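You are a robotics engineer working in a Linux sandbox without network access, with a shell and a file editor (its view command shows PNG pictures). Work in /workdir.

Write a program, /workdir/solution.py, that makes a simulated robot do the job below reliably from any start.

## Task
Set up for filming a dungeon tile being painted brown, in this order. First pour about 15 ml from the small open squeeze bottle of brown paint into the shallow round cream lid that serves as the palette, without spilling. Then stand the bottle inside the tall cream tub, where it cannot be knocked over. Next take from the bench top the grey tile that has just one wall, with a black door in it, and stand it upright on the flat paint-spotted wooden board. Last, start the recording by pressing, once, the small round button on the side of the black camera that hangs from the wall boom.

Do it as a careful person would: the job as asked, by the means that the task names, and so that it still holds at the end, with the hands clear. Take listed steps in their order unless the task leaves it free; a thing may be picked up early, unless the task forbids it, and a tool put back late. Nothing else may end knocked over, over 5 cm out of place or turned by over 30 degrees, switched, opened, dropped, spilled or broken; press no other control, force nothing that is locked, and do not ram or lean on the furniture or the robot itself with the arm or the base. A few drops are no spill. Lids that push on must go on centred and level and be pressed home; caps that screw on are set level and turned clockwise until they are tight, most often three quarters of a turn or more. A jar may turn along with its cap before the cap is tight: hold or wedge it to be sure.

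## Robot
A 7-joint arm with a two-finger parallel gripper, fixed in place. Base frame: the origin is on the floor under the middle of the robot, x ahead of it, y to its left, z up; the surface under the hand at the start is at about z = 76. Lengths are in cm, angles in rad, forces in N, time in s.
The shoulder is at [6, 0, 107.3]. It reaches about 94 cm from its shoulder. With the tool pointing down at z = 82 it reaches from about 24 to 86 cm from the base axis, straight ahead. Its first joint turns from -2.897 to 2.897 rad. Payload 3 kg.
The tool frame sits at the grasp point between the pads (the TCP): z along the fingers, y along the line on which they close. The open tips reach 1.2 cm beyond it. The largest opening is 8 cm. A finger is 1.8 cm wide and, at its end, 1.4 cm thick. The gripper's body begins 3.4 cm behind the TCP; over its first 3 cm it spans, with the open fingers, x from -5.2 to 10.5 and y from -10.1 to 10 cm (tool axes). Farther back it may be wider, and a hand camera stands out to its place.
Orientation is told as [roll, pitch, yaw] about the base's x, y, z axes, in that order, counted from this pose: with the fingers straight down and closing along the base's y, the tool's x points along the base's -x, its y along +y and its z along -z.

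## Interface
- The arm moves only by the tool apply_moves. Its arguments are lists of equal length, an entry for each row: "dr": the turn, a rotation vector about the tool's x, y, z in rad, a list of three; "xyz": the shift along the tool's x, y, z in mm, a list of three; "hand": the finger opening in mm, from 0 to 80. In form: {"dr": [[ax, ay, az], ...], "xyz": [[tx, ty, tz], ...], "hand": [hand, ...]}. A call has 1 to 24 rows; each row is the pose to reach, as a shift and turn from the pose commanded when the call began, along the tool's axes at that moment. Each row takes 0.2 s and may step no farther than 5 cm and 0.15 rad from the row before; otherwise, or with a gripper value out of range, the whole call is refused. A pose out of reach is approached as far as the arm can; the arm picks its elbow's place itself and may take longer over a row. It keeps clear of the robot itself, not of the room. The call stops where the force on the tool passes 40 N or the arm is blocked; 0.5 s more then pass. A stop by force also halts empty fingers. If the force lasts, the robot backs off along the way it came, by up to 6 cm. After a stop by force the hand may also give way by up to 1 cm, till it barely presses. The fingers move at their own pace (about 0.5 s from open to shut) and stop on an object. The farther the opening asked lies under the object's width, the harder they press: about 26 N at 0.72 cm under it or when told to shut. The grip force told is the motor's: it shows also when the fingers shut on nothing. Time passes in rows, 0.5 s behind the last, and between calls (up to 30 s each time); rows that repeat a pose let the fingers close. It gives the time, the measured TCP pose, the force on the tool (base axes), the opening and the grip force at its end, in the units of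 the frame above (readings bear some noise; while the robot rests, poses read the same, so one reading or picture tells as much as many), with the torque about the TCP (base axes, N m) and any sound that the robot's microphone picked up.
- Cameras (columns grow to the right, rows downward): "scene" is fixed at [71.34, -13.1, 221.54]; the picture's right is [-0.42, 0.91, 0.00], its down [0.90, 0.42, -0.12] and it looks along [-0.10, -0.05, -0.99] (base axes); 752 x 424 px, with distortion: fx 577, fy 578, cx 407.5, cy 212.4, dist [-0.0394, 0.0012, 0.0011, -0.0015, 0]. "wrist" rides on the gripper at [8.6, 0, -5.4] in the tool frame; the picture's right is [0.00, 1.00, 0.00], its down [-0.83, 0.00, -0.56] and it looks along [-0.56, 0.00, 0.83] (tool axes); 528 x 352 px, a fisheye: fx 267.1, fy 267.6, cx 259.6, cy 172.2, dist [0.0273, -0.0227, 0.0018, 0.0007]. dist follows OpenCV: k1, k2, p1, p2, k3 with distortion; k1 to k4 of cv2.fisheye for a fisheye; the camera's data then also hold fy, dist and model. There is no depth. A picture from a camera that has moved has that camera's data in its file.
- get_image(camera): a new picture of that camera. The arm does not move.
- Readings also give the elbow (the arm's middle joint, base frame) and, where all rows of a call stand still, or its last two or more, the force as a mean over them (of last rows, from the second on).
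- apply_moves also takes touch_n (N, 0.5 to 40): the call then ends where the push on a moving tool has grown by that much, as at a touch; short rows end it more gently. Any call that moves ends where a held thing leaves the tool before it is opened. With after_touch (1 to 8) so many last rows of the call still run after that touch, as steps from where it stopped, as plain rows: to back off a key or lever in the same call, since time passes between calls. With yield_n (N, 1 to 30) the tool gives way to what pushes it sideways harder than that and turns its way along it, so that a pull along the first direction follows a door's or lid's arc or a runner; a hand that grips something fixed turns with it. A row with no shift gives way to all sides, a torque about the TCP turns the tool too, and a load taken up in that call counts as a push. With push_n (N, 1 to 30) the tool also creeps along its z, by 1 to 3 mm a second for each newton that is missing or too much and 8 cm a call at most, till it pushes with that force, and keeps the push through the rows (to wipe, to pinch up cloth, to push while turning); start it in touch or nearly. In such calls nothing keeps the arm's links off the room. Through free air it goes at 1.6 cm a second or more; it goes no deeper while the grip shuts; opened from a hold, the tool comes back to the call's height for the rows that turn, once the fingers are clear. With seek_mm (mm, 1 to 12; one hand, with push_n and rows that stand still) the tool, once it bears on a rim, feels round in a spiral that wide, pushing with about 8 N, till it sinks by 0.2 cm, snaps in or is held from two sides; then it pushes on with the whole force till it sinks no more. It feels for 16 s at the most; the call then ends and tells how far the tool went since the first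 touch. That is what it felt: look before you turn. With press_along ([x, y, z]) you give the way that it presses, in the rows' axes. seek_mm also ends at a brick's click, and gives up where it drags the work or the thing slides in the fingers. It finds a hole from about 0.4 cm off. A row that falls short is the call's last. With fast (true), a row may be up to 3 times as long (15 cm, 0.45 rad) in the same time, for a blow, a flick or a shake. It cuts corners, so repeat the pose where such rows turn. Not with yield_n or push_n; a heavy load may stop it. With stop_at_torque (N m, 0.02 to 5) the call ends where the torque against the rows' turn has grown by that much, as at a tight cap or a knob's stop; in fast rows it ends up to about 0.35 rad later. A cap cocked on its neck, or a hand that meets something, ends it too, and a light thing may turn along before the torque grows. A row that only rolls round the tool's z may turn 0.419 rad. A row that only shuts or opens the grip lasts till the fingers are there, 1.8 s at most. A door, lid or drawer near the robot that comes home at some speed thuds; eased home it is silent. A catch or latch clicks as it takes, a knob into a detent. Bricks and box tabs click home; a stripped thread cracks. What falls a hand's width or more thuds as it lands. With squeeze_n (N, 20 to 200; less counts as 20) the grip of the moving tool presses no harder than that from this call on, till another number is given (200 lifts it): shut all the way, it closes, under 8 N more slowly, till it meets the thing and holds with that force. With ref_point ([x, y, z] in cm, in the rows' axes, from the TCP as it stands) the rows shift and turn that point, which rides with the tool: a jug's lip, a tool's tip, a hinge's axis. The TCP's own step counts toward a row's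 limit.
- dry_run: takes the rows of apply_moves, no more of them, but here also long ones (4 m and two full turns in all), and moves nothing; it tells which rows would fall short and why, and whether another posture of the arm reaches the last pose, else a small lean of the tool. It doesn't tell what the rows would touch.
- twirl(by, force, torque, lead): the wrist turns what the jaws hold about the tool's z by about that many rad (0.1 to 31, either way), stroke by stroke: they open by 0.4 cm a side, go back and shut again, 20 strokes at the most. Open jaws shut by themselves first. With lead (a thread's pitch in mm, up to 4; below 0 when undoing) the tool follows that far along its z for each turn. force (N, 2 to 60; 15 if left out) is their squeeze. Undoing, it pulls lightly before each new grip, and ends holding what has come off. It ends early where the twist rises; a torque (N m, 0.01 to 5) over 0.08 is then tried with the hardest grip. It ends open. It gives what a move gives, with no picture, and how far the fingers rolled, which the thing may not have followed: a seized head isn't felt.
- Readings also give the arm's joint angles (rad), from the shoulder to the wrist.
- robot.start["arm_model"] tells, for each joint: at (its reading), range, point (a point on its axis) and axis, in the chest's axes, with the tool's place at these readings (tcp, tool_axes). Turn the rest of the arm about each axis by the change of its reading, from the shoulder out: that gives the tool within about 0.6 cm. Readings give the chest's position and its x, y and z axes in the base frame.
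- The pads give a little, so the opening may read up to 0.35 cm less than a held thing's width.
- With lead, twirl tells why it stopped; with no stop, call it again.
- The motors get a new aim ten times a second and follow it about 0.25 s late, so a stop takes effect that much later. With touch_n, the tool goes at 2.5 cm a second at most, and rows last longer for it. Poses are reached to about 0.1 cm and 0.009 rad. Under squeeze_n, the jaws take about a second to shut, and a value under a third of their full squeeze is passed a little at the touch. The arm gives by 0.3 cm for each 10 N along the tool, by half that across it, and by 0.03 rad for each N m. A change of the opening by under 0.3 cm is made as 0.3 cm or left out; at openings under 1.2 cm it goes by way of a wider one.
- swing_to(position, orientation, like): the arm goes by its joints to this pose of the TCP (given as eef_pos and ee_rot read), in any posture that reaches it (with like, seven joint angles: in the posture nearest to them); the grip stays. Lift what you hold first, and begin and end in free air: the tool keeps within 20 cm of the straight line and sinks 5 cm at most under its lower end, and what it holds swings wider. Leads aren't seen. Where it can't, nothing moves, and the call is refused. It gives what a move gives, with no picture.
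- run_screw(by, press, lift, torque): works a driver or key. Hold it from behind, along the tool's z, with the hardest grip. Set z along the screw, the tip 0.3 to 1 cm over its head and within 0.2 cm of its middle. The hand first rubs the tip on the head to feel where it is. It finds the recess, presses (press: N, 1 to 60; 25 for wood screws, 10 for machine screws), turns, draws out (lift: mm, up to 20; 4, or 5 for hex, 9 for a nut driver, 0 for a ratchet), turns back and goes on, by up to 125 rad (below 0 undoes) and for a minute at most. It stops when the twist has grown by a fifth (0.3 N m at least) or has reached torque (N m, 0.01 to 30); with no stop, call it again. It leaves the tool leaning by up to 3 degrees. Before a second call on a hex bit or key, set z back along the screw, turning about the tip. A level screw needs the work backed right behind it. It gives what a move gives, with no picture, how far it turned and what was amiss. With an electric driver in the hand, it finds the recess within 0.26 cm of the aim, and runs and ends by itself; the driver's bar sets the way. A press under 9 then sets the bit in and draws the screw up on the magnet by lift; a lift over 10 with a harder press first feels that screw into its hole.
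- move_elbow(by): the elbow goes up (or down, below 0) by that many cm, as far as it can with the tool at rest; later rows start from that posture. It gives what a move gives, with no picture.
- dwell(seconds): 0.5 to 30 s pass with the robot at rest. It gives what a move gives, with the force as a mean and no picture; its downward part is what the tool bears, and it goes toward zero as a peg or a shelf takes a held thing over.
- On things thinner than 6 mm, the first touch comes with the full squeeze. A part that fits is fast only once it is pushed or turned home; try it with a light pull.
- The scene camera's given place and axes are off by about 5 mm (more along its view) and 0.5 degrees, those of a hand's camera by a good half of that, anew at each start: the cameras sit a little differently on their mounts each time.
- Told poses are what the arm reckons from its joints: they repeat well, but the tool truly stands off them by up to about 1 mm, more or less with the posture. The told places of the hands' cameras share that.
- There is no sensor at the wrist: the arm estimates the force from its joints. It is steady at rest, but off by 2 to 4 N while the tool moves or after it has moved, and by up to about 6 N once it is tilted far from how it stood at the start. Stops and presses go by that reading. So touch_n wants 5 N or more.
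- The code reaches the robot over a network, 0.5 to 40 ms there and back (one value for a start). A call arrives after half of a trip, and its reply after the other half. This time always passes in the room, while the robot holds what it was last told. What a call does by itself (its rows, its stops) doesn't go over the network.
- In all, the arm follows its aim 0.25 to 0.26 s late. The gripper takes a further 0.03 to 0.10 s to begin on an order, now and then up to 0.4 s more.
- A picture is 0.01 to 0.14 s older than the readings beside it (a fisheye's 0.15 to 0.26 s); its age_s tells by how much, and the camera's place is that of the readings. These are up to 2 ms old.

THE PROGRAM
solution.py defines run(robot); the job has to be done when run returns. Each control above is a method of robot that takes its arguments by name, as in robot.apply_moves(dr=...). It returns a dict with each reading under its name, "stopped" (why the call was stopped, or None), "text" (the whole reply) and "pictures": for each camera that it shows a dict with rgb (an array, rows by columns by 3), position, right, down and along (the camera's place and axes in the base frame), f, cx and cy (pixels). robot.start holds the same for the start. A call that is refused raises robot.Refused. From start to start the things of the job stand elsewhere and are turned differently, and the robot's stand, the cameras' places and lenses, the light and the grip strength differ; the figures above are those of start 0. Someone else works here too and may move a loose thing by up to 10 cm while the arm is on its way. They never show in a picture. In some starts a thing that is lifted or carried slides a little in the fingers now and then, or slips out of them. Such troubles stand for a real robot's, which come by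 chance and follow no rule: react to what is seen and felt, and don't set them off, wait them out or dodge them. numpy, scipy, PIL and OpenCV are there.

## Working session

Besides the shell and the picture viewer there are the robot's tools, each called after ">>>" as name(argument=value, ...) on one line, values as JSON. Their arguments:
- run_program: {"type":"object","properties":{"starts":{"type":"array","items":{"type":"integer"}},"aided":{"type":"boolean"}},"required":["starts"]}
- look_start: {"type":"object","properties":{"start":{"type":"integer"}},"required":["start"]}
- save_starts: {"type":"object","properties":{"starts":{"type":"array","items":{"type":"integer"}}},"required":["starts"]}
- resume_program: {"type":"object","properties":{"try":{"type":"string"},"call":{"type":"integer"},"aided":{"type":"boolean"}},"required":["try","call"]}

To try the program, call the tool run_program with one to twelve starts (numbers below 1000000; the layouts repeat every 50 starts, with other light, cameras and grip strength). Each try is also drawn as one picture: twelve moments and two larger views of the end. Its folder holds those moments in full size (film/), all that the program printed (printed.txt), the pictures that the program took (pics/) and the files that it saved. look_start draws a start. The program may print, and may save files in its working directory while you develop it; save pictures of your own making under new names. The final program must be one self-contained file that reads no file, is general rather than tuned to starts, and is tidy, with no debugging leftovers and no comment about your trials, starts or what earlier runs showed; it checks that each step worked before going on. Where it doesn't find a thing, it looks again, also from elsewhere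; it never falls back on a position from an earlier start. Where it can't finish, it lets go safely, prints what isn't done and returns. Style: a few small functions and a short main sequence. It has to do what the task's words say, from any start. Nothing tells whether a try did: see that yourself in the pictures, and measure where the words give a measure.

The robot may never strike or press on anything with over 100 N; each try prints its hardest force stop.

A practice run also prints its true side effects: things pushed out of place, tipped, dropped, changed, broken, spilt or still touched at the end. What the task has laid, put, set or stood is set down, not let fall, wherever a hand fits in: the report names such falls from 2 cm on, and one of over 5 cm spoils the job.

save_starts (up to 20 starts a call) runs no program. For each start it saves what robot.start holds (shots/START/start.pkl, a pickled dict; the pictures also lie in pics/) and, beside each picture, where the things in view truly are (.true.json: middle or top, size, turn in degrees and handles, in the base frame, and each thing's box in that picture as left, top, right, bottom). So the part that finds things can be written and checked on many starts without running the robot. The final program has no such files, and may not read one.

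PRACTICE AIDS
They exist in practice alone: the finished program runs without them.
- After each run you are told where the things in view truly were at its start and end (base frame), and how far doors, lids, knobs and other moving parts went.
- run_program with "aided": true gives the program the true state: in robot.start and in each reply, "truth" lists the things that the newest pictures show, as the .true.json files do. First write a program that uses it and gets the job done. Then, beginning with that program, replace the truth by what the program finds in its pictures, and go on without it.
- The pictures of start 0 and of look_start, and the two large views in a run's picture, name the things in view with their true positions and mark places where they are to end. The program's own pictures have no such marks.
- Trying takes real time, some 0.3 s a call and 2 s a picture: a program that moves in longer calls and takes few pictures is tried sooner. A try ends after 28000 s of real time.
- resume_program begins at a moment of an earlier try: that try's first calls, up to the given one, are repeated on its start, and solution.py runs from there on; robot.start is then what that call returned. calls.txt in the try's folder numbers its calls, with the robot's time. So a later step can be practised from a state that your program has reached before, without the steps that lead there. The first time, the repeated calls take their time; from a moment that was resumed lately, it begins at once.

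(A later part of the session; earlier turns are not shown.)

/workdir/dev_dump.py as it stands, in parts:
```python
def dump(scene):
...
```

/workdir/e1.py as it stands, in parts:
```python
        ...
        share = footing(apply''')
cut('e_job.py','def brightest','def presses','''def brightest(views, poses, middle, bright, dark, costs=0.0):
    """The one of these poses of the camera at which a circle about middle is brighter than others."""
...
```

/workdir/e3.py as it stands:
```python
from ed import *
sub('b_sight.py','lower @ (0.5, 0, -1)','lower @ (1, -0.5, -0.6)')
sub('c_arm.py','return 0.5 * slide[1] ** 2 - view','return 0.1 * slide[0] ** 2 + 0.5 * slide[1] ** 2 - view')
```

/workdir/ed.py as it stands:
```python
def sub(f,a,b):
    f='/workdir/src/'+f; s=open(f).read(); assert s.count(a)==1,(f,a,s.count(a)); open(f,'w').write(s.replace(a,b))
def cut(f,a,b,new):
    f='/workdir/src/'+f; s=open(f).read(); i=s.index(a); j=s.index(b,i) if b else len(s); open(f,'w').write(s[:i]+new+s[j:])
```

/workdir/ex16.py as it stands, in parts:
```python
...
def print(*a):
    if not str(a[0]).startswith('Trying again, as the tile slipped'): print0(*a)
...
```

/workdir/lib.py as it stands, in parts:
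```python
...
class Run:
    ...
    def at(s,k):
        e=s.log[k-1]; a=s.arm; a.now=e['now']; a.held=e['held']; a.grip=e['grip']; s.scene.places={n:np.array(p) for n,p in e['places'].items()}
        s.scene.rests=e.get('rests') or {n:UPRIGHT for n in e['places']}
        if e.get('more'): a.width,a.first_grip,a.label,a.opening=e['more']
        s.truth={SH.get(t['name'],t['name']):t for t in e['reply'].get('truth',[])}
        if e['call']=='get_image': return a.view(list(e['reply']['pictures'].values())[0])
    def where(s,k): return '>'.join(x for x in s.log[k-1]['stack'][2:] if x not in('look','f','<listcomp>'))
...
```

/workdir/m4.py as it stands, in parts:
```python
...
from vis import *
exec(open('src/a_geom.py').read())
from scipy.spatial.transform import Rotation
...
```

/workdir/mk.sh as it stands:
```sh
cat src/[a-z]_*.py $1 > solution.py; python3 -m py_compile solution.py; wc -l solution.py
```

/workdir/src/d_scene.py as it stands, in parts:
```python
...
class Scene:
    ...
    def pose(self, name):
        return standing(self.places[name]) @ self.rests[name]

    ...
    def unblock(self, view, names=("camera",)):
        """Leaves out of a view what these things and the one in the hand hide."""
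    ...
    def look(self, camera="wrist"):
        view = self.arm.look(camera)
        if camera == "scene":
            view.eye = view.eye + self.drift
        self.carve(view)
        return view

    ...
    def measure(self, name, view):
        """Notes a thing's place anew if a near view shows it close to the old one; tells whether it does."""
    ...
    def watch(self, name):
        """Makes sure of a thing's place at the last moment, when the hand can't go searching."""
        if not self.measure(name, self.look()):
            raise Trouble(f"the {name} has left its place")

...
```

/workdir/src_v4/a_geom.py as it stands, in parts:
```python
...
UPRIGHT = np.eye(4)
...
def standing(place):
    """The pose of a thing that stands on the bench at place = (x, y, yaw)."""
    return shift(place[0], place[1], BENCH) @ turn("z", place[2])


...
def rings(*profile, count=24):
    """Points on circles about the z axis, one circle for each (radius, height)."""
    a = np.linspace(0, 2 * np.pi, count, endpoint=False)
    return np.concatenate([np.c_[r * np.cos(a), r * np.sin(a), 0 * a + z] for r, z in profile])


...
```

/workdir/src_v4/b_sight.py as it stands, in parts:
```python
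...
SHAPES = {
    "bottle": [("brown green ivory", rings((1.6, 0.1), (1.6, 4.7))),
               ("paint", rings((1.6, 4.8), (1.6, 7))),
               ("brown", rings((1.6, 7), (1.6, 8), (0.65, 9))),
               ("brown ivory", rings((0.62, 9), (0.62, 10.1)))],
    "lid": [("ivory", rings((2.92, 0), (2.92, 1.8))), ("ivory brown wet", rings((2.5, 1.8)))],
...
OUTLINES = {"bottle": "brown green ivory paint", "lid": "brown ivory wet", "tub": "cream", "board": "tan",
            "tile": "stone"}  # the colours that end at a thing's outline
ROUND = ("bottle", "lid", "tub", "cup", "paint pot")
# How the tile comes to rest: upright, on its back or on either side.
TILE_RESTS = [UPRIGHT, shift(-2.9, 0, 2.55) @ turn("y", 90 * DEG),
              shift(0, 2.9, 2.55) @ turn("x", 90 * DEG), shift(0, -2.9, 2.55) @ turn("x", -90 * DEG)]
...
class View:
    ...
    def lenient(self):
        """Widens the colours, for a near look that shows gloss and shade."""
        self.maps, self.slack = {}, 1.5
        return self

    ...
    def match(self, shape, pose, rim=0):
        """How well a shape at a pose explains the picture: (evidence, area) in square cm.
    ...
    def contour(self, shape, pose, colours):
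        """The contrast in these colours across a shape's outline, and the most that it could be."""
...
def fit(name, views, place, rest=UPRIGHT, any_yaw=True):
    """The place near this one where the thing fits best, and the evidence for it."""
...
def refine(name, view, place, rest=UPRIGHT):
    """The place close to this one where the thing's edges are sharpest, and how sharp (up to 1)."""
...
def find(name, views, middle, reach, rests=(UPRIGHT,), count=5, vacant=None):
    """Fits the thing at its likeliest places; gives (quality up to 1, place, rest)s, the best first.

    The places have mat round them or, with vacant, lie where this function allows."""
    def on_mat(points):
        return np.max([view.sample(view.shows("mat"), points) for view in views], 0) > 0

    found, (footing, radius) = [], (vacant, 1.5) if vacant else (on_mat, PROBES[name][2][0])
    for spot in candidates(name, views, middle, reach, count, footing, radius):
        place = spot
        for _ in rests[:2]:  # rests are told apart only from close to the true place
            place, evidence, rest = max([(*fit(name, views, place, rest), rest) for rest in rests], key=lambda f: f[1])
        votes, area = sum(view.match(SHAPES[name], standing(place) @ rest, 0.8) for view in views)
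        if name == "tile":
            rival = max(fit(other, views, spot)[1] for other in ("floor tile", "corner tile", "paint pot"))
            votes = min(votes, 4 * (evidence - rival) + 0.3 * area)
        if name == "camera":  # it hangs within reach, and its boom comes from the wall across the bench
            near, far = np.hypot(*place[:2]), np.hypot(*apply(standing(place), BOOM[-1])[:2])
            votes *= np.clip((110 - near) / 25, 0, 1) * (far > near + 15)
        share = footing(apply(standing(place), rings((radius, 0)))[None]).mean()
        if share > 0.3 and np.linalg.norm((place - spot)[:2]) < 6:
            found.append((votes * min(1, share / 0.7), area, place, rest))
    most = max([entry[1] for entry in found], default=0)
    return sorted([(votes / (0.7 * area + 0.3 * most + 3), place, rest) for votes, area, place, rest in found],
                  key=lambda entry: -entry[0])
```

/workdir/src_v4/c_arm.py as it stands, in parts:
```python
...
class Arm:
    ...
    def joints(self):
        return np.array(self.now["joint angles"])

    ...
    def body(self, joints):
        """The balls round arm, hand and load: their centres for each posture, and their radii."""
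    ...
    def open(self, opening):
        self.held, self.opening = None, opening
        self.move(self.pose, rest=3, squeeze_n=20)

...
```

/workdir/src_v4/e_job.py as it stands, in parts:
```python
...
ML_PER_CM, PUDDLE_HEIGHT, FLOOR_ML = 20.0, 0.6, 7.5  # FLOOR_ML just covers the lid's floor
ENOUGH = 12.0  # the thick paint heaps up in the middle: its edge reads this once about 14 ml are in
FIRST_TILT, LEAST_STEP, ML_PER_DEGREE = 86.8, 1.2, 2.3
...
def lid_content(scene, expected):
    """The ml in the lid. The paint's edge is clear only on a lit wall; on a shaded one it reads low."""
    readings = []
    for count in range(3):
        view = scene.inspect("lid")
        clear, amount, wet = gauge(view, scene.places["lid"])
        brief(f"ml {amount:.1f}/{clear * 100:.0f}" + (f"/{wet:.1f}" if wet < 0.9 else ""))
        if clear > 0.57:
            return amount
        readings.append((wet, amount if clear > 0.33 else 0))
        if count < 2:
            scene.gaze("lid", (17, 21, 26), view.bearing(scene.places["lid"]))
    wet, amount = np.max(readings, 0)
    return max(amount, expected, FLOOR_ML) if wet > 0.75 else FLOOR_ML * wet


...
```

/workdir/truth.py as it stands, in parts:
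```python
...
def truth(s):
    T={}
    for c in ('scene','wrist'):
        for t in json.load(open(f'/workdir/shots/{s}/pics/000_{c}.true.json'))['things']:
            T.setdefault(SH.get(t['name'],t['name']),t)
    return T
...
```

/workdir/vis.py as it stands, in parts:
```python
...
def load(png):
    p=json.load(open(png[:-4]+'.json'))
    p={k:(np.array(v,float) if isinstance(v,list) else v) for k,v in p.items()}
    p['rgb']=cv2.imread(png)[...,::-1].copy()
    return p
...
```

View /workdir/v/a.png

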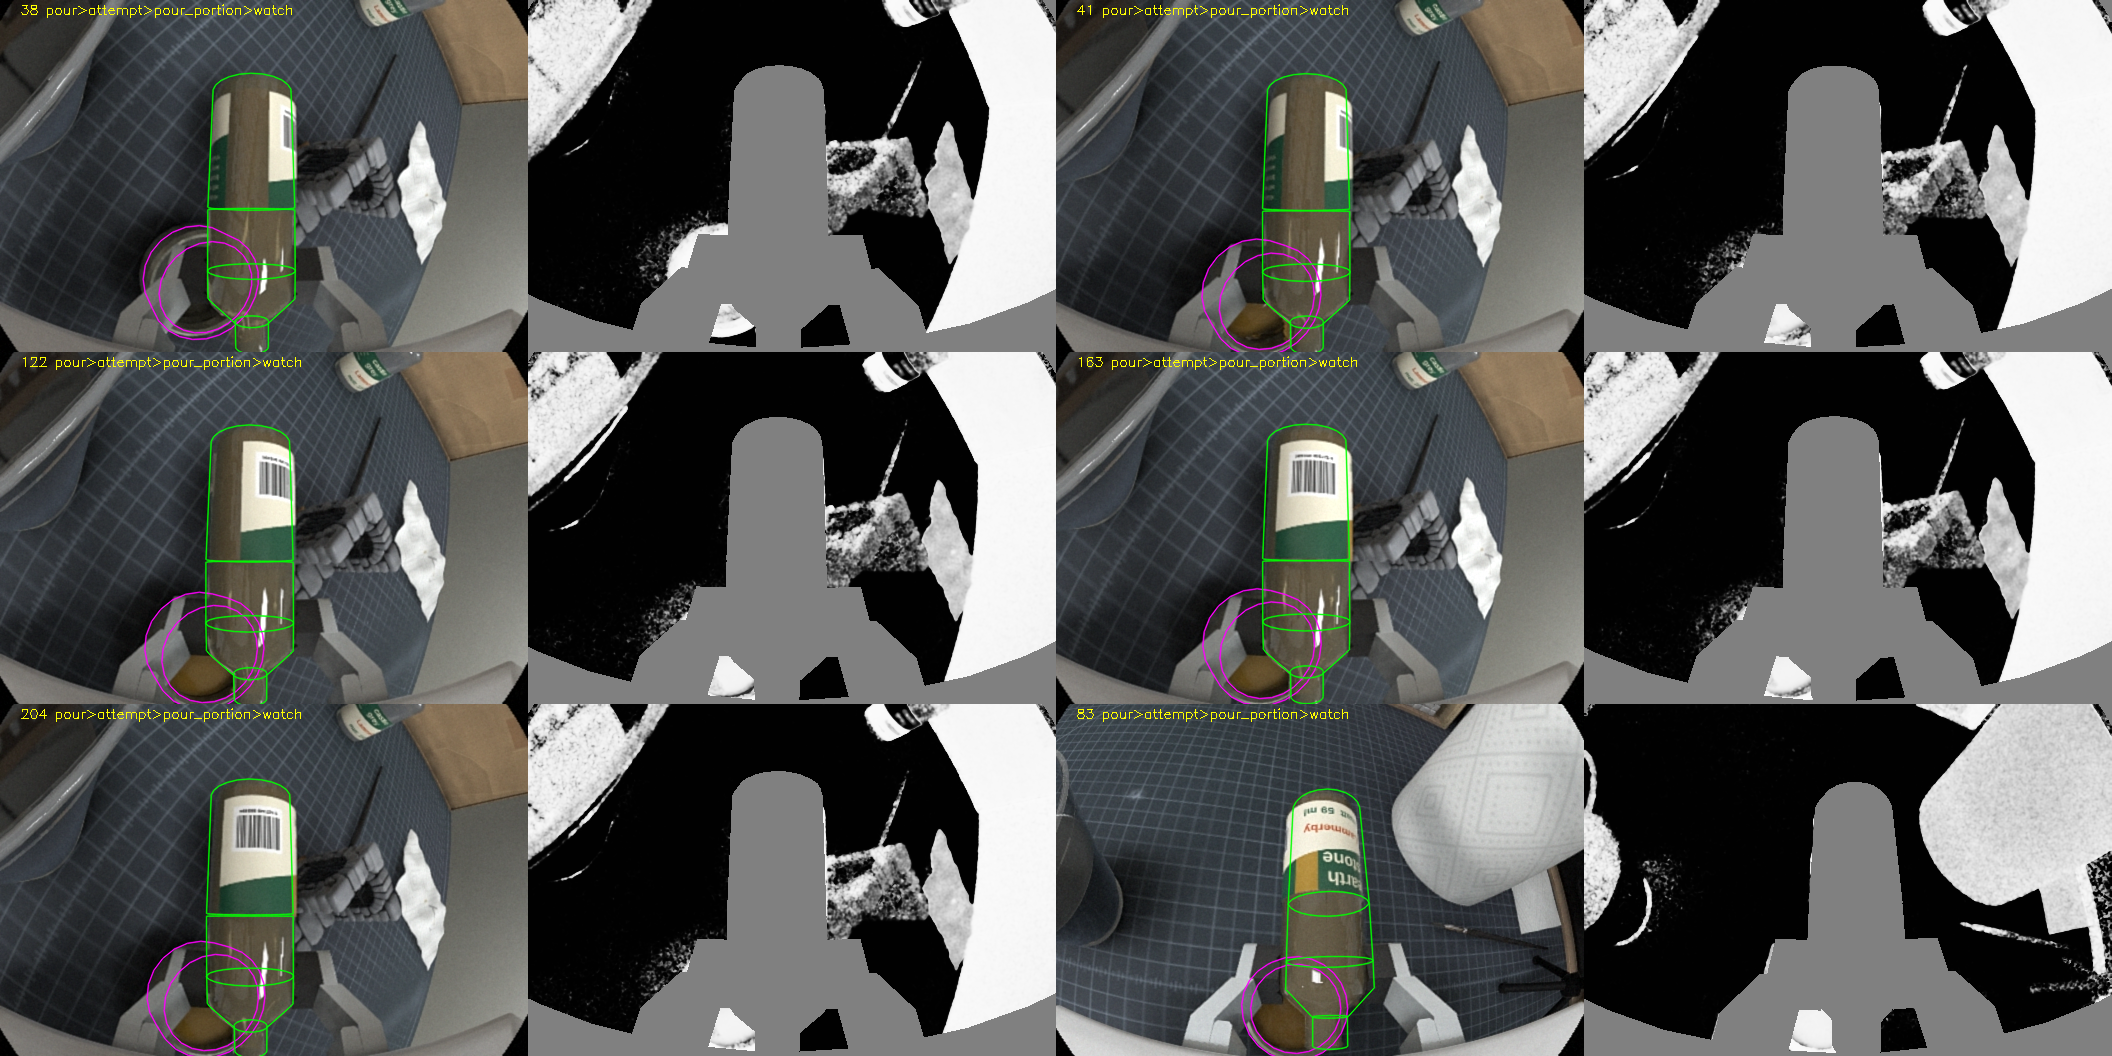

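```bash
cd /workdir && export OMP_NUM_THREADS=1 OPENBLAS_NUM_THREADS=1; cat > t129.py <<'E'
from lib import *
import lib
note=brief=lambda *a:None
lib.note=lib.brief=note
F=sorted(g for a in sys.argv[2:] for g in glob.glob(f'runs/{a}*'))[int(sys.argv[1])::2]
rows=[]
for f in F:
    r=Run(f[5:])
    for k in r.pics:
        if r.where(k).endswith('watch'):
            name='lid' if 'pour' in r.where(k) else 'tub'
            v=r.at(k); old=r.scene.places[name]; u=r.scene.unblock(v).lenient(); p,s=refine(name,u,old)
            c,l=u.contour(SHAPES[name],standing(old),OUTLINES[name]); votes,area=u.match(SHAPES[name],standing(old))
            t=r.truth.get(name); err=np.linalg.norm(old[:2]-t['centre'][:2]) if t else -1; err2=np.linalg.norm(p[:2]-t['centre'][:2]) if t else -1
            rows.append((f[5:],k,name,np.linalg.norm((p-old)[:2]),s,c,l,votes,area,err,err2))
pickle.dump(rows,open(f'/tmp/watch{sys.argv[1]}.pkl','wb'))
E
python3 t129.py 0 070 075 076 077 078 & python3 t129.py 1 070 075 076 077 078; wait; python3 - <<'E'
import pickle,numpy as np
R=pickle.load(open('/tmp/watch0.pkl','rb'))+pickle.load(open('/tmp/watch1.pkl','rb'))
print(len(R))
for n in ('lid','tub'):
    S=[r for r in R if r[2]==n]; print(n,len(S),'length pct',np.percentile([r[6] for r in S],[0,2,10,50,90]).round(),'votes/area pct',np.percentile([r[7]/(r[8]+1e-6) for r in S],[0,2,10,50]).round(2))
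for r in sorted(R,key=lambda r:r[6]):
    if r[4]<0.55 or r[3]>0.55 or r[10]>0.5: print(r[0],r[1],r[2],' '.join(f'{x:.2f}' for x in r[3:]))
E
```

```text
444
lid 384 length pct [  3.  29.  65. 156. 496.] votes/area pct [0.37 0.49 0.61 0.77]
tub 60 length pct [  0.   0. 100. 579. 631.] votes/area pct [0.   0.   0.75 0.89]
070_start606 104 tub 1.28 0.00 0.00 0.00 0.00 0.00 0.24 1.08
070_start608 113 tub 1.28 0.00 0.00 0.00 0.00 0.00 0.17 1.42
070_start603 193 tub 1.28 0.00 0.00 0.00 0.00 0.00 0.25 1.41
070_start605 115 tub 1.28 0.00 0.00 0.00 0.00 0.00 0.26 1.41
070_start609 121 tub 1.28 0.00 0.00 0.00 0.00 0.00 0.30 1.39
078_start739 83 lid 1.28 0.15 0.85 3.39 4.33 4.98 0.32 1.53
078_start731 41 lid 0.17 0.22 6.93 18.97 2.24 3.44 0.20 0.26
078_start731 122 lid 0.43 0.30 10.65 20.02 2.57 3.52 0.17 0.49
076_start624 61 lid 0.00 0.43 17.09 20.22 1.51 2.56 0.13 0.13
076_start624 59 lid 0.04 0.44 18.41 22.26 0.99 2.54 0.20 0.16
077_start631 53 lid 0.04 0.51 22.97 25.59 2.79 3.24 0.24 0.23
076_start624 38 lid 0.00 0.47 21.95 27.17 1.71 2.60 0.07 0.07
078_start715 131 lid 0.00 0.52 25.41 28.52 1.59 3.53 0.19 0.19
078_start731 204 lid 0.10 0.28 13.22 28.71 2.74 3.56 0.18 0.16
078_start639 137 lid 0.00 0.54 27.44 30.46 2.79 3.33 0.16 0.16
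078_start731 163 lid 0.20 0.30 14.36 31.23 2.80 3.81 0.17 0.27
077_start631 51 lid 0.08 0.49 22.58 34.06 2.73 3.28 0.21 0.24
078_start715 129 lid 0.05 0.55 29.29 37.51 1.66 3.59 0.14 0.19
076_start626 67 lid 0.04 0.53 31.74 39.81 2.87 3.35 0.05 0.08
070_start605 66 lid 0.07 0.55 34.54 43.27 2.59 3.30 0.29 0.27
078_start727 110 lid 0.15 0.53 20.12 46.26 3.66 4.31 0.04 0.18
070_start600 112 tub 0.66 0.63 41.03 47.96 4.27 6.33 0.03 0.68
070_start605 43 lid 0.05 0.51 36.01 50.35 2.63 3.25 0.27 0.27
076_start624 36 lid 0.23 0.50 31.26 50.99 1.57 2.64 0.21 0.07
070_start605 41 lid 0.05 0.51 36.33 51.23 2.42 3.29 0.27 0.27
077_start631 88 lid 0.03 0.42 38.77 71.47 2.92 3.67 0.17 0.15
077_start631 86 lid 0.00 0.48 44.91 73.19 2.98 3.70 0.17 0.17
075_start614 86 lid 0.05 0.52 64.05 108.86 3.71 4.32 0.09 0.14
075_start614 88 lid 0.05 0.53 68.09 114.18 3.75 4.42 0.14 0.13
077_start639 52 lid 0.05 0.52 74.14 124.96 3.53 4.08 0.38 0.33
077_start639 50 lid 0.40 0.52 85.99 151.73 3.79 4.19 0.12 0.38
070_start603 81 lid 0.04 0.54 101.52 172.70 2.05 2.38 0.13 0.17
078_start639 102 lid 0.02 0.55 111.79 185.10 3.90 4.60 0.12 0.11
070_start601 128 tub 0.61 0.77 137.72 186.17 26.72 34.30 0.17 0.76
078_start639 104 lid 0.00 0.55 117.05 192.91 3.82 4.67 0.11 0.11
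070_start603 39 lid 0.00 0.47 99.55 193.85 4.03 4.90 0.18 0.18
070_start603 37 lid 0.08 0.47 100.20 233.67 4.14 5.05 0.11 0.18
070_start603 34 lid 0.05 0.55 201.63 388.16 5.15 6.24 0.07 0.11
077_start632 68 lid 0.16 0.53 231.76 493.74 8.30 12.12 0.10 0.06
070_start605 90 tub 0.02 0.54 293.96 531.03 27.12 31.63 0.30 0.32
078_start730 120 tub 0.06 0.53 283.99 537.28 28.83 31.58 0.10 0.13
075_start614 99 tub 0.04 0.41 228.81 539.31 29.00 30.83 0.21 0.25
075_start616 101 tub 0.43 0.50 233.09 549.90 29.56 31.53 0.30 0.32
070_start604 81 tub 0.27 0.53 270.28 557.81 30.16 32.45 0.24 0.08
075_start615 135 tub 0.32 0.53 272.89 566.70 29.24 31.53 0.23 0.18
075_start610 101 tub 0.08 0.47 264.87 572.21 30.91 32.97 0.18 0.23
075_start613 67 tub 0.34 0.53 269.67 575.76 31.09 33.52 0.25 0.13
076_start625 134 tub 0.04 0.52 310.99 582.54 29.38 34.30 0.16 0.13
078_start731 271 tub 0.26 0.54 282.88 585.32 31.54 33.90 0.03 0.23
077_start639 130 tub 0.33 0.50 261.53 588.53 29.50 33.84 0.09 0.28
078_start639 184 tub 0.29 0.54 301.63 589.04 29.35 33.81 0.08 0.21
078_start715 153 tub 0.05 0.53 316.98 596.35 34.70 37.17 0.28 0.24
076_start623 105 tub 0.21 0.53 289.71 600.00 30.11 35.27 0.07 0.27
077_start629 63 tub 0.26 0.54 333.71 616.75 33.04 36.97 0.14 0.26
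076_start621 70 tub 0.03 0.39 250.21 630.43 35.12 37.48 0.22 0.23
```

```bash
cd /workdir && export OMP_NUM_THREADS=1 OPENBLAS_NUM_THREADS=1; grep -ho "ml [0-9./]*\|([0-9./]*)\|^$" runs/07[05678]*/printed.txt | tr '\n' ' ' | sed 's/ml //g; s/(\([0-9.]*\)\/[0-9]*)/\n\1:/g' | grep -E " 2[0-9]\.[0-9]/" ; python3 - <<'E'
from lib import *
r=Run('078_start739')
for k in range(86,112):
    e=r.log[k-1]; r.at(k); t=r.truth.get('tub')
    c,rad=r.arm.body(r.arm.joints[None]); d=np.linalg.norm(c[0][:,None]-(rings((3.65,8),(3.4,4))+(74.8,37.5,76)),axis=2).min(1)-rad
    print(k,e['call'],r.where(k)[13:],np.round(e['now']['eef_pos']),t and t['centre'],d.min().round(1))
E
```

```text
86.8: 8.9/45/0.9 24.7/23 8.1/23/0.6 
90.3: 10.1/39 24.6/30 14.1/63 
88.3: 9.8/43 23.2/36 14.3/65 
89.6: 9.7/40 23.1/36 14.8/68 
87.7: 12.3/55 20.9/32 24.2/32 
89.3: 13.9/51 12.1/41 22.6/34 
86.9: 23.6/27 8.0/44 6.3/37 
89.5: 22.9/34 13.2/51 12.5/42 
89.2: 9.6/39 22.8/31 14.9/68 
88.2: 15.7/51 13.9/51 24.2/22/0.8 
89.3: 18.2/57/0.8 13.6/44 22.0/38 
88.9: 12.7/56 24.3/27/0.7 10.8/41 
89.8: 24.3/37 14.8/45 23.9/32 
88.0: 10.4/54 23.6/27 11.8/49 
88.7: 22.6/45 15.2/63 
87.9: 13.2/53 24.8/20/0.9 11.6/58 
89.3: 23.5/35 24.5/35 17.0/57 
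90.8: 11.1/44 22.6/40 14.1/62 
89.4: 11.2/41 24.5/27 15.6/65 
86 swing_to free_hand>go>travel>swing [72. -3. 95.] [74.8, 37.5, 80.0] 30.3
87 swing_to free_hand>go>travel>swing [ 61.  -3. 101.] [74.8, 37.5, 80.0] 36.2
88 swing_to free_hand>go>travel>swing [ 50.  -3. 105.] [74.8, 37.5, 80.0] 41.9
89 swing_to free_hand>go>travel>swing [ 45.   1. 102.] [74.8, 37.5, 80.0] 39.7
90 swing_to free_hand>go>travel>swing [37. 17. 97.] [74.8, 37.5, 80.0] 33.6
91 swing_to free_hand>go>travel>swing [40. 30. 98.] [74.8, 37.5, 80.0] 27.5
92 swing_to free_hand>go>travel>swing [40. 42. 97.] [74.8, 37.5, 80.0] 27.3
93 swing_to free_hand>go>travel>swing [38. 54. 95.] [74.8, 37.5, 80.0] 31.1
94 swing_to free_hand>go>travel>swing [33. 64. 90.] [74.8, 37.5, 80.0] 35.0
95 swing_to free_hand>go>travel>swing [46. 57. 88.] [74.8, 37.5, 80.0] 24.3
96 swing_to free_hand>go>travel>swing [57. 48. 88.] [74.8, 37.5, 80.0] 12.6
97 swing_to free_hand>go>travel>swing [66. 36. 89.] [74.8, 37.5, 80.0] 3.9
98 swing_to free_hand>go>travel>swing [72. 30. 88.] [74.8, 37.5, 80.0] 2.4
99 dwell free_hand>go>travel>wait [72. 30. 88.] [74.8, 37.5, 80.0] 2.4
100 apply_moves free_hand>set_down>move [72. 30. 86.] [74.8, 37.5, 80.0] 1.8
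101 apply_moves free_hand>set_down>move [72. 30. 84.] [74.8, 37.5, 80.0] 1.0
102 apply_moves free_hand>set_down>open>move [72. 30. 84.] [74.8, 37.5, 80.0] 0.6
103 apply_moves free_hand>set_down>open>move [72. 30. 84.] [75.2, 38.4, 80.0] -0.4
104 apply_moves free_hand>set_down>move [72. 30. 88.] [75.2, 38.4, 80.0] 2.6
105 apply_moves free_hand>set_down>move [69. 31. 94.] [75.2, 38.4, 80.0] 8.7
106 apply_moves pour_portion>hold_bottle>take>open>move [69. 31. 94.] [75.2, 38.4, 80.0] 8.7
107 swing_to pour_portion>hold_bottle>take>reach>go>travel>swing [73. 32. 94.] [75.2, 38.4, 80.0] 9.1
108 swing_to pour_portion>hold_bottle>take>reach>go>travel>swing [70. 36. 93.] [75.2, 38.4, 80.0] 7.9
109 dwell pour_portion>hold_bottle>take>reach>go>travel>wait [70. 36. 93.] [75.2, 38.4, 80.0] 7.9
110 get_image pour_portion>hold_bottle>take>reach>confirm [70. 36. 93.] [75.2, 38.4, 80.0] 7.9
111 apply_moves pour_portion>hold_bottle>take>move [72. 33. 88.] [75.2, 38.4, 80.0] 2.4
```

```bash
cd /workdir && export OMP_NUM_THREADS=1 OPENBLAS_NUM_THREADS=1; cat > /tmp/e.py <<'E'
from ed import *
sub('d_scene.py','''        """Makes sure of a thing's place at the last moment, when the hand can't go searching."""
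        if not self.measure(name, self.look()):
''','''        """Makes sure of a thing's place at the last moment; by its colour, if the hand hides its edges."""
        view = self.look()
        votes, area = self.unblock(view).lenient().match(SHAPES[name], self.pose(name))
        if not self.measure(name, view) and votes <= 0.6 * area:
''')
sub('e_job.py','''        readings.append((wet, amount if clear > 0.33 else 0))''','''        readings.append((wet, amount if clear > 0.33 and amount < BRIM_ML else 0))''')
sub('e_job.py','''ENOUGH = 12.0 ''','''BRIM_ML = 20.5  # a faint edge that high is the lid's own rim
ENOUGH = 12.0 ''')
E
PYTHONPATH=. python3 /tmp/e.py
cat > t130.py <<'E'
from lib import *
F=sorted(g for a in sys.argv[2:] for g in glob.glob(f'runs/{a}*'))[int(sys.argv[1])::2]
res={}
for f in F:
    r=Run(f[5:]); last=0
    for k in r.pics:
        if r.where(k).endswith('watch'):
            name='lid' if 'pour' in r.where(k) else 'tub'; first=k-last>4; last=k
            v=r.at(k); old=r.scene.places[name]; u=r.scene.unblock(v).lenient()
            for d in (2,3,5,8):
                for a in np.arange(8)*np.pi/4:
                    votes,area=u.match(SHAPES[name],standing(old+(d*np.cos(a),d*np.sin(a),0)))
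                    res.setdefault((name,first,d),[]).append(votes>0.6*area)
print({k:round(float(np.mean(v)),2) for k,v in sorted(res.items())})
E
python3 t130.py 0 077 078 & sed -i 's/r=Run(f\[5:\]); S=\[k for k in r.pics if r.where(k)==.survey.\]; V=/r=Run(f[5:]); S=[k for k in r.pics if r.where(k)=="survey"]\n    if not S: continue\n    V=/' t127.py; python3 t127.py 0 070 075 076 077 078; wait
```

```text
{('lid', False, 2): 0.1, ('lid', False, 3): 0.08, ('lid', False, 5): 0.0, ('lid', False, 8): 0.0, ('lid', True, 2): 0.02, ('lid', True, 3): 0.03, ('lid', True, 5): 0.0, ('lid', True, 8): 0.0, ('tub', True, 2): 0.38, ('tub', True, 3): 0.2, ('tub', True, 5): 0.12, ('tub', True, 8): 0.04}
```

```bash
cd /workdir && export OMP_NUM_THREADS=1 OPENBLAS_NUM_THREADS=1; cat > /tmp/e.py <<'E'
from ed import *
sub('d_scene.py','''        view = self.look()
        votes, area = self.unblock(view).lenient().match(SHAPES[name], self.pose(name))
        if not self.measure(name, view) and votes <= 0.6 * area:
''','''        view = self.unblock(self.look()).lenient()
        votes, area = view.match(SHAPES[name], self.pose(name))
        _, edges = view.contour(SHAPES[name], self.pose(name), OUTLINES[name])
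        if not (votes > 0.3 * area if edges < 60 else self.measure(name, view)):
''')
E
PYTHONPATH=. python3 /tmp/e.py; python3 - <<'E'
import pickle,numpy as np
R=pickle.load(open('/tmp/watch0.pkl','rb'))+pickle.load(open('/tmp/watch1.pkl','rb'))
print([(r[0][4:],r[1],round(r[6]),round(r[7]/(r[8]+1e-6),2)) for r in R if r[6]<60 and r[8]>0])
E
python3 t127.py 1 070 075 076 077 078; cat > t131.py <<'E'
import pickle,glob,numpy as np
out={}
for f in sorted(glob.glob('/tmp/riv_*')):
    rows=pickle.load(open(f,'rb')); most=max(r['area'] for r in rows)
    for name,fn in dict(now=lambda r:min(r['votes'],4*(r['ev']-max(x[0] for x in r['riv']))+0.3*r['area']),
        rim=lambda r:min(r['votes'],4*(r['votes']-max(x[1] for x in r['riv']))+0.3*r['area']),
        both=lambda r:min(r['votes'],4*max(r['votes']-max(x[1] for x in r['riv']),r['ev']-max(x[0] for x in r['riv']))+0.3*r['area']),
        ).items():
        q=[(fn(r)*min(1,r['share']/0.7)/(0.7*r['area']+0.3*most+3),r) for r in rows]
        t=max([a for a,r in q if r['true']],default=-9); o=max([a for a,r in q if r['far']],default=-1)
        out.setdefault(name,[]).append((t,o,f[-7:-4]))
for n,L in out.items():
    print(n,len(L),'low true',[f'{t:.2f}@{s}' for t,o,s in sorted(L)[:6]],'high other',[f'{o:.2f}@{s}' for t,o,s in sorted(L,key=lambda x:-x[1])[:6]])
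E
python3 t131.py
```

```text
[('start600', 112, 48, np.float32(0.67)), ('start604', 37, 55, np.float32(0.48)), ('start604', 39, 53, np.float32(0.56)), ('start604', 52, 46, np.float32(0.46)), ('start604', 54, 42, np.float32(0.5)), ('start624', 36, 51, np.float32(0.59)), ('start624', 38, 27, np.float32(0.66)), ('start624', 59, 22, np.float32(0.39)), ('start624', 61, 20, np.float32(0.59)), ('start626', 65, 36, np.float32(0.86)), ('start626', 67, 40, np.float32(0.86)), ('start631', 51, 34, np.float32(0.83)), ('start631', 53, 26, np.float32(0.86)), ('start715', 129, 38, np.float32(0.46)), ('start715', 131, 29, np.float32(0.45)), ('start730', 67, 47, np.float32(0.81)), ('start730', 85, 54, np.float32(0.84)), ('start601', 54, 52, np.float32(0.68)), ('start601', 67, 56, np.float32(0.63)), ('start601', 69, 58, np.float32(0.6)), ('start605', 41, 51, np.float32(0.74)), ('start605', 43, 50, np.float32(0.81)), ('start605', 66, 43, np.float32(0.78)), ('start605', 69, 59, np.float32(0.79)), ('start623', 85, 58, np.float32(0.83)), ('start639', 135, 33, np.float32(0.85)), ('start639', 137, 30, np.float32(0.84)), ('start727', 110, 46, np.float32(0.85)), ('start731', 41, 19, np.float32(0.65)), ('start731', 122, 20, np.float32(0.73)), ('start731', 163, 31, np.float32(0.74)), ('start731', 204, 29, np.float32(0.77)), ('start739', 60, 46, np.float32(0.77)), ('start739', 63, 55, np.float32(0.57)), ('start739', 83, 3, np.float32(0.87))]
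now 54 low true ['0.18@637', '0.29@629', '0.34@624', '0.37@619', '0.38@736', '0.38@602'] high other ['0.22@610', '0.21@422', '0.20@602', '0.20@736', '0.20@624', '0.19@424']
rim 54 low true ['0.30@637', '0.33@624', '0.35@619', '0.38@602', '0.40@623', '0.42@730'] high other ['0.21@602', '0.19@615', '0.19@620', '0.19@624', '0.17@610', '0.17@424']
both 54 low true ['0.30@637', '0.34@624', '0.37@619', '0.38@602', '0.40@623', '0.42@424'] high other ['0.22@610', '0.21@422', '0.21@602', '0.20@736', '0.20@624', '0.19@615']
```

```bash
cd /workdir && export OMP_NUM_THREADS=1 OPENBLAS_NUM_THREADS=1; cat > /tmp/e.py <<'E'
from ed import *
sub('d_scene.py','votes > 0.3 * area if edges','votes >= 0 if edges')
sub('d_scene.py','''        votes, area = view.match(SHAPES[name], self.pose(name))
        _, edges''','''        votes, _ = view.match(SHAPES[name], self.pose(name))
        _, edges''')
sub('b_sight.py','''    found, (footing, radius) = []''','''    def evidence(shape, place, rest=UPRIGHT):
        return sum(view.match(SHAPES[shape], standing(place) @ rest, 0.8) for view in views)

    found, (footing, radius) = []''')
sub('b_sight.py','''            place, evidence, rest = max(''','''            place, _, rest = max(''')
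sub('b_sight.py','''        votes, area = sum(view.match(SHAPES[name], standing(place) @ rest, 0.8) for view in views)
        if name == "tile":
            rival = max(fit(other, views, spot)[1] for other in ("floor tile", "corner tile", "paint pot"))
            votes = min(votes, 4 * (evidence - rival) + 0.3 * area)''','''        votes, area = evidence(name, place, rest)
        if name == "tile":
            rival = max(evidence(other, fit(other, views, spot)[0])[0] for other in LIKE_THE_TILE)
            votes = min(votes, 4 * (votes - rival) + 0.3 * area)''')
sub('a_geom.py' if 'ROUND = ' in open('src/a_geom.py').read() else 'b_sight.py','''# How the tile comes to rest''','''LIKE_THE_TILE = ("floor tile", "corner tile", "paint pot")
# How the tile comes to rest''')
E
PYTHONPATH=. python3 /tmp/e.py; python3 mkfinal.py /tmp/final.py; grep -l "TILE_RESTS\|search" t*.py | tr '\n' ' '; grep -l "found tile" runs/*/printed.txt | wc -l; grep -H -o "found tile \[[^]]*\] up \[[^]]*\]" runs/0[5-7]*/printed.txt | sed 's/runs\///; s/\/printed.txt//' | tail -40
```

```text
1325 lines
unused arg _ 956
unused arg _ 956
t108.py t109.py t110.py t111.py t112.py t85.py t91.py t93.py 39
059_start411:found tile [61.  56.9 76. ] up [0. 0. 1.]
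060_start422:found tile [25.  37.8 78.6] up [-1.  0.  0.]
060_start424:found tile [57.3 55.9 78.6] up [-1.  0.  0.]
060_start425:found tile [29.7 58.3 78.6] up [-1.  0.  0.]
060_start427:found tile [26.6 56.5 79.2] up [-1.  0.  0.]
061_start403:found tile [64.2 45.6 76. ] up [0. 0. 1.]
061_start403:found tile [63.5 60.6 78.6] up [-1.  0.  0.]
062_start425:found tile [25.9 37.  76. ] up [0. 0. 1.]
062_start425:found tile [26.1 51.3 78.6] up [-1.  0.  0.]
062_start425:found tile [34.8 49.3 79.2] up [-1.  0.  0.]
062_start425:found tile [34.8 49.3 79.2] up [-1.  0.  0.]
062_start425:found tile [34.7 49.3 79.2] up [-1.  0.  0.]
062_start425:found tile [34.8 49.3 79.2] up [-1.  0.  0.]
062_start425:found tile [34.8 49.3 79.2] up [-1.  0.  0.]
062_start425:found tile [34.8 49.3 79.2] up [-1.  0.  0.]
062_start425:found tile [34.9 49.2 79.2] up [-1.  0.  0.]
062_start425:found tile [34.7 49.3 79.2] up [-1.  0.  0.]
062_start425:found tile [34.6 49.  79.2] up [-1.  0.  0.]
064_start413:found tile [50.5 48.9 76. ] up [0. 0. 1.]
064_start420:found tile [67.4 26.3 76. ] up [0. 0. 1.]
064_start420:found tile [66.9 24.6 76. ] up [0. 0. 1.]
064_start425:found tile [29.2 59.8 78.6] up [-1.  0.  0.]
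064_start434:found tile [ 1.3 68.7 76. ] up [0. 0. 1.]
066_start423:found tile [77.7 13.8 76. ] up [0. 0. 1.]
066_start521:found tile [55.5 -8.6 76. ] up [0. 0. 1.]
069_start423:found tile [80.9 15.2 78.6] up [-1.  0.  0.]
069_start423:found tile [63.  13.4 79.2] up [-1.  0.  0.]
070_start603:found tile [43.9 31.8 76.6] up [0. 0. 1.]
070_start607:found tile [53.2 11.4 76.6] up [0. 0. 1.]
075_start617:found tile [40.8 50.1 76. ] up [0. 0. 1.]
075_start618:found tile [57.6 50.8 76. ] up [0. 0. 1.]
075_start619:found tile [22.7 67.6 76. ] up [0. 0. 1.]
076_start621:found tile [ 48.4 -21.8  76. ] up [0. 0. 1.]
076_start626:found tile [75.6 12.3 76. ] up [0. 0. 1.]
076_start626:found tile [75.9 12.4 76. ] up [0. 0. 1.]
077_start633:found tile [33.2 46.3 76. ] up [0. 0. 1.]
077_start633:found tile [35.1 40.4 76. ] up [0. 0. 1.]
077_start634:found tile [ 6.6 70.3 76. ] up [0. 0. 1.]
078_start727:found tile [20.8 64.6 76. ] up [0. 0. 1.]
078_start739:found tile [63.3 52.2 76. ] up [0. 0. 1.]
```

```bash
cd /workdir && export OMP_NUM_THREADS=1 OPENBLAS_NUM_THREADS=1; cat > t132.py <<'E'
# replay tile searches with the present find
from lib import *
import lib
note=brief=lambda *a:None
lib.note=lib.brief=note
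F=sorted(g for a in sys.argv[2:] for g in glob.glob(f'runs/{a}*') if 'found tile' in open(g+'/printed.txt').read())[int(sys.argv[1])::2]
for f in F:
    r=Run(f[5:]); groups=[]; last=-99
    for k in r.pics:
        st=r.log[k-1]['stack']
        if 'search' in st and 'pour' not in st and 'stow' not in st:
            if not groups or any('search' not in r.log[j]['stack'] for j in range(last,k-1)): groups.append([])
            groups[-1].append(k); last=k
    for G in groups[:3]:
        if G[-1]>=len(r.log): continue
        views=[]
        for k in G: v=r.at(k); views.append(r.scene.unblock(v))
        r.at(G[0]); middle=r.scene.places['tile']; r.at(G[-1]+1); got=r.scene.places['tile']; rest=r.scene.rests['tile']
        reach=(14,16,18,25,25,45)[min(len(G)//2,6)-1]
        fd=find('tile',views,middle,reach,rests=TILE_RESTS,vacant=r.scene.vacant)
        print(f[5:8],f[14:],len(G)//2,[(round(float(q),2),round(float(np.linalg.norm((p-got)[:2]))),bool(np.allclose(s[:3,:3],rest[:3,:3]))) for q,p,s in fd[:3]],flush=True)
E
python3 t132.py 0 064 066 069 07 > /tmp/o0.txt 2>&1 & python3 t132.py 1 064 066 069 07 > /tmp/o1.txt 2>&1; wait; cat /tmp/o0.txt /tmp/o1.txt
```

```text
064 413 3 [(0.55, 0, True)]
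064 425 3 [(0.45, 0, True)]
066 423 3 [(0.37, 1, True)]
069 423 3 [(0.38, 0, False)]
069 423 3 [(0.15, 0, True)]
070 607 3 [(0.37, 0, True), (-0.59, 12, False)]
075 618 3 [(0.62, 1, True)]
076 621 3 [(0.4, 1, True)]
077 633 3 [(0.6, 1, True)]
077 633 3 [(0.63, 1, True)]
078 727 3 [(0.61, 0, True)]
064 420 3 [(0.66, 1, True), (-0.02, 27, False)]
064 420 3 [(0.64, 1, True)]
064 434 3 [(0.59, 0, True)]
066 521 3 [(0.55, 0, True)]
070 603 3 [(0.42, 0, True)]
075 617 3 [(0.6, 1, True)]
075 619 3 [(0.56, 0, True)]
076 626 3 [(0.6, 1, True)]
076 626 3 [(0.59, 1, True), (0.17, 16, True), (-0.27, 16, True)]
077 634 3 [(0.6, 0, True)]
078 739 3 [(0.48, 0, True)]
```

```bash
cd /workdir && sh mk.sh dev_log.py
```

```text
1398 solution.py
```

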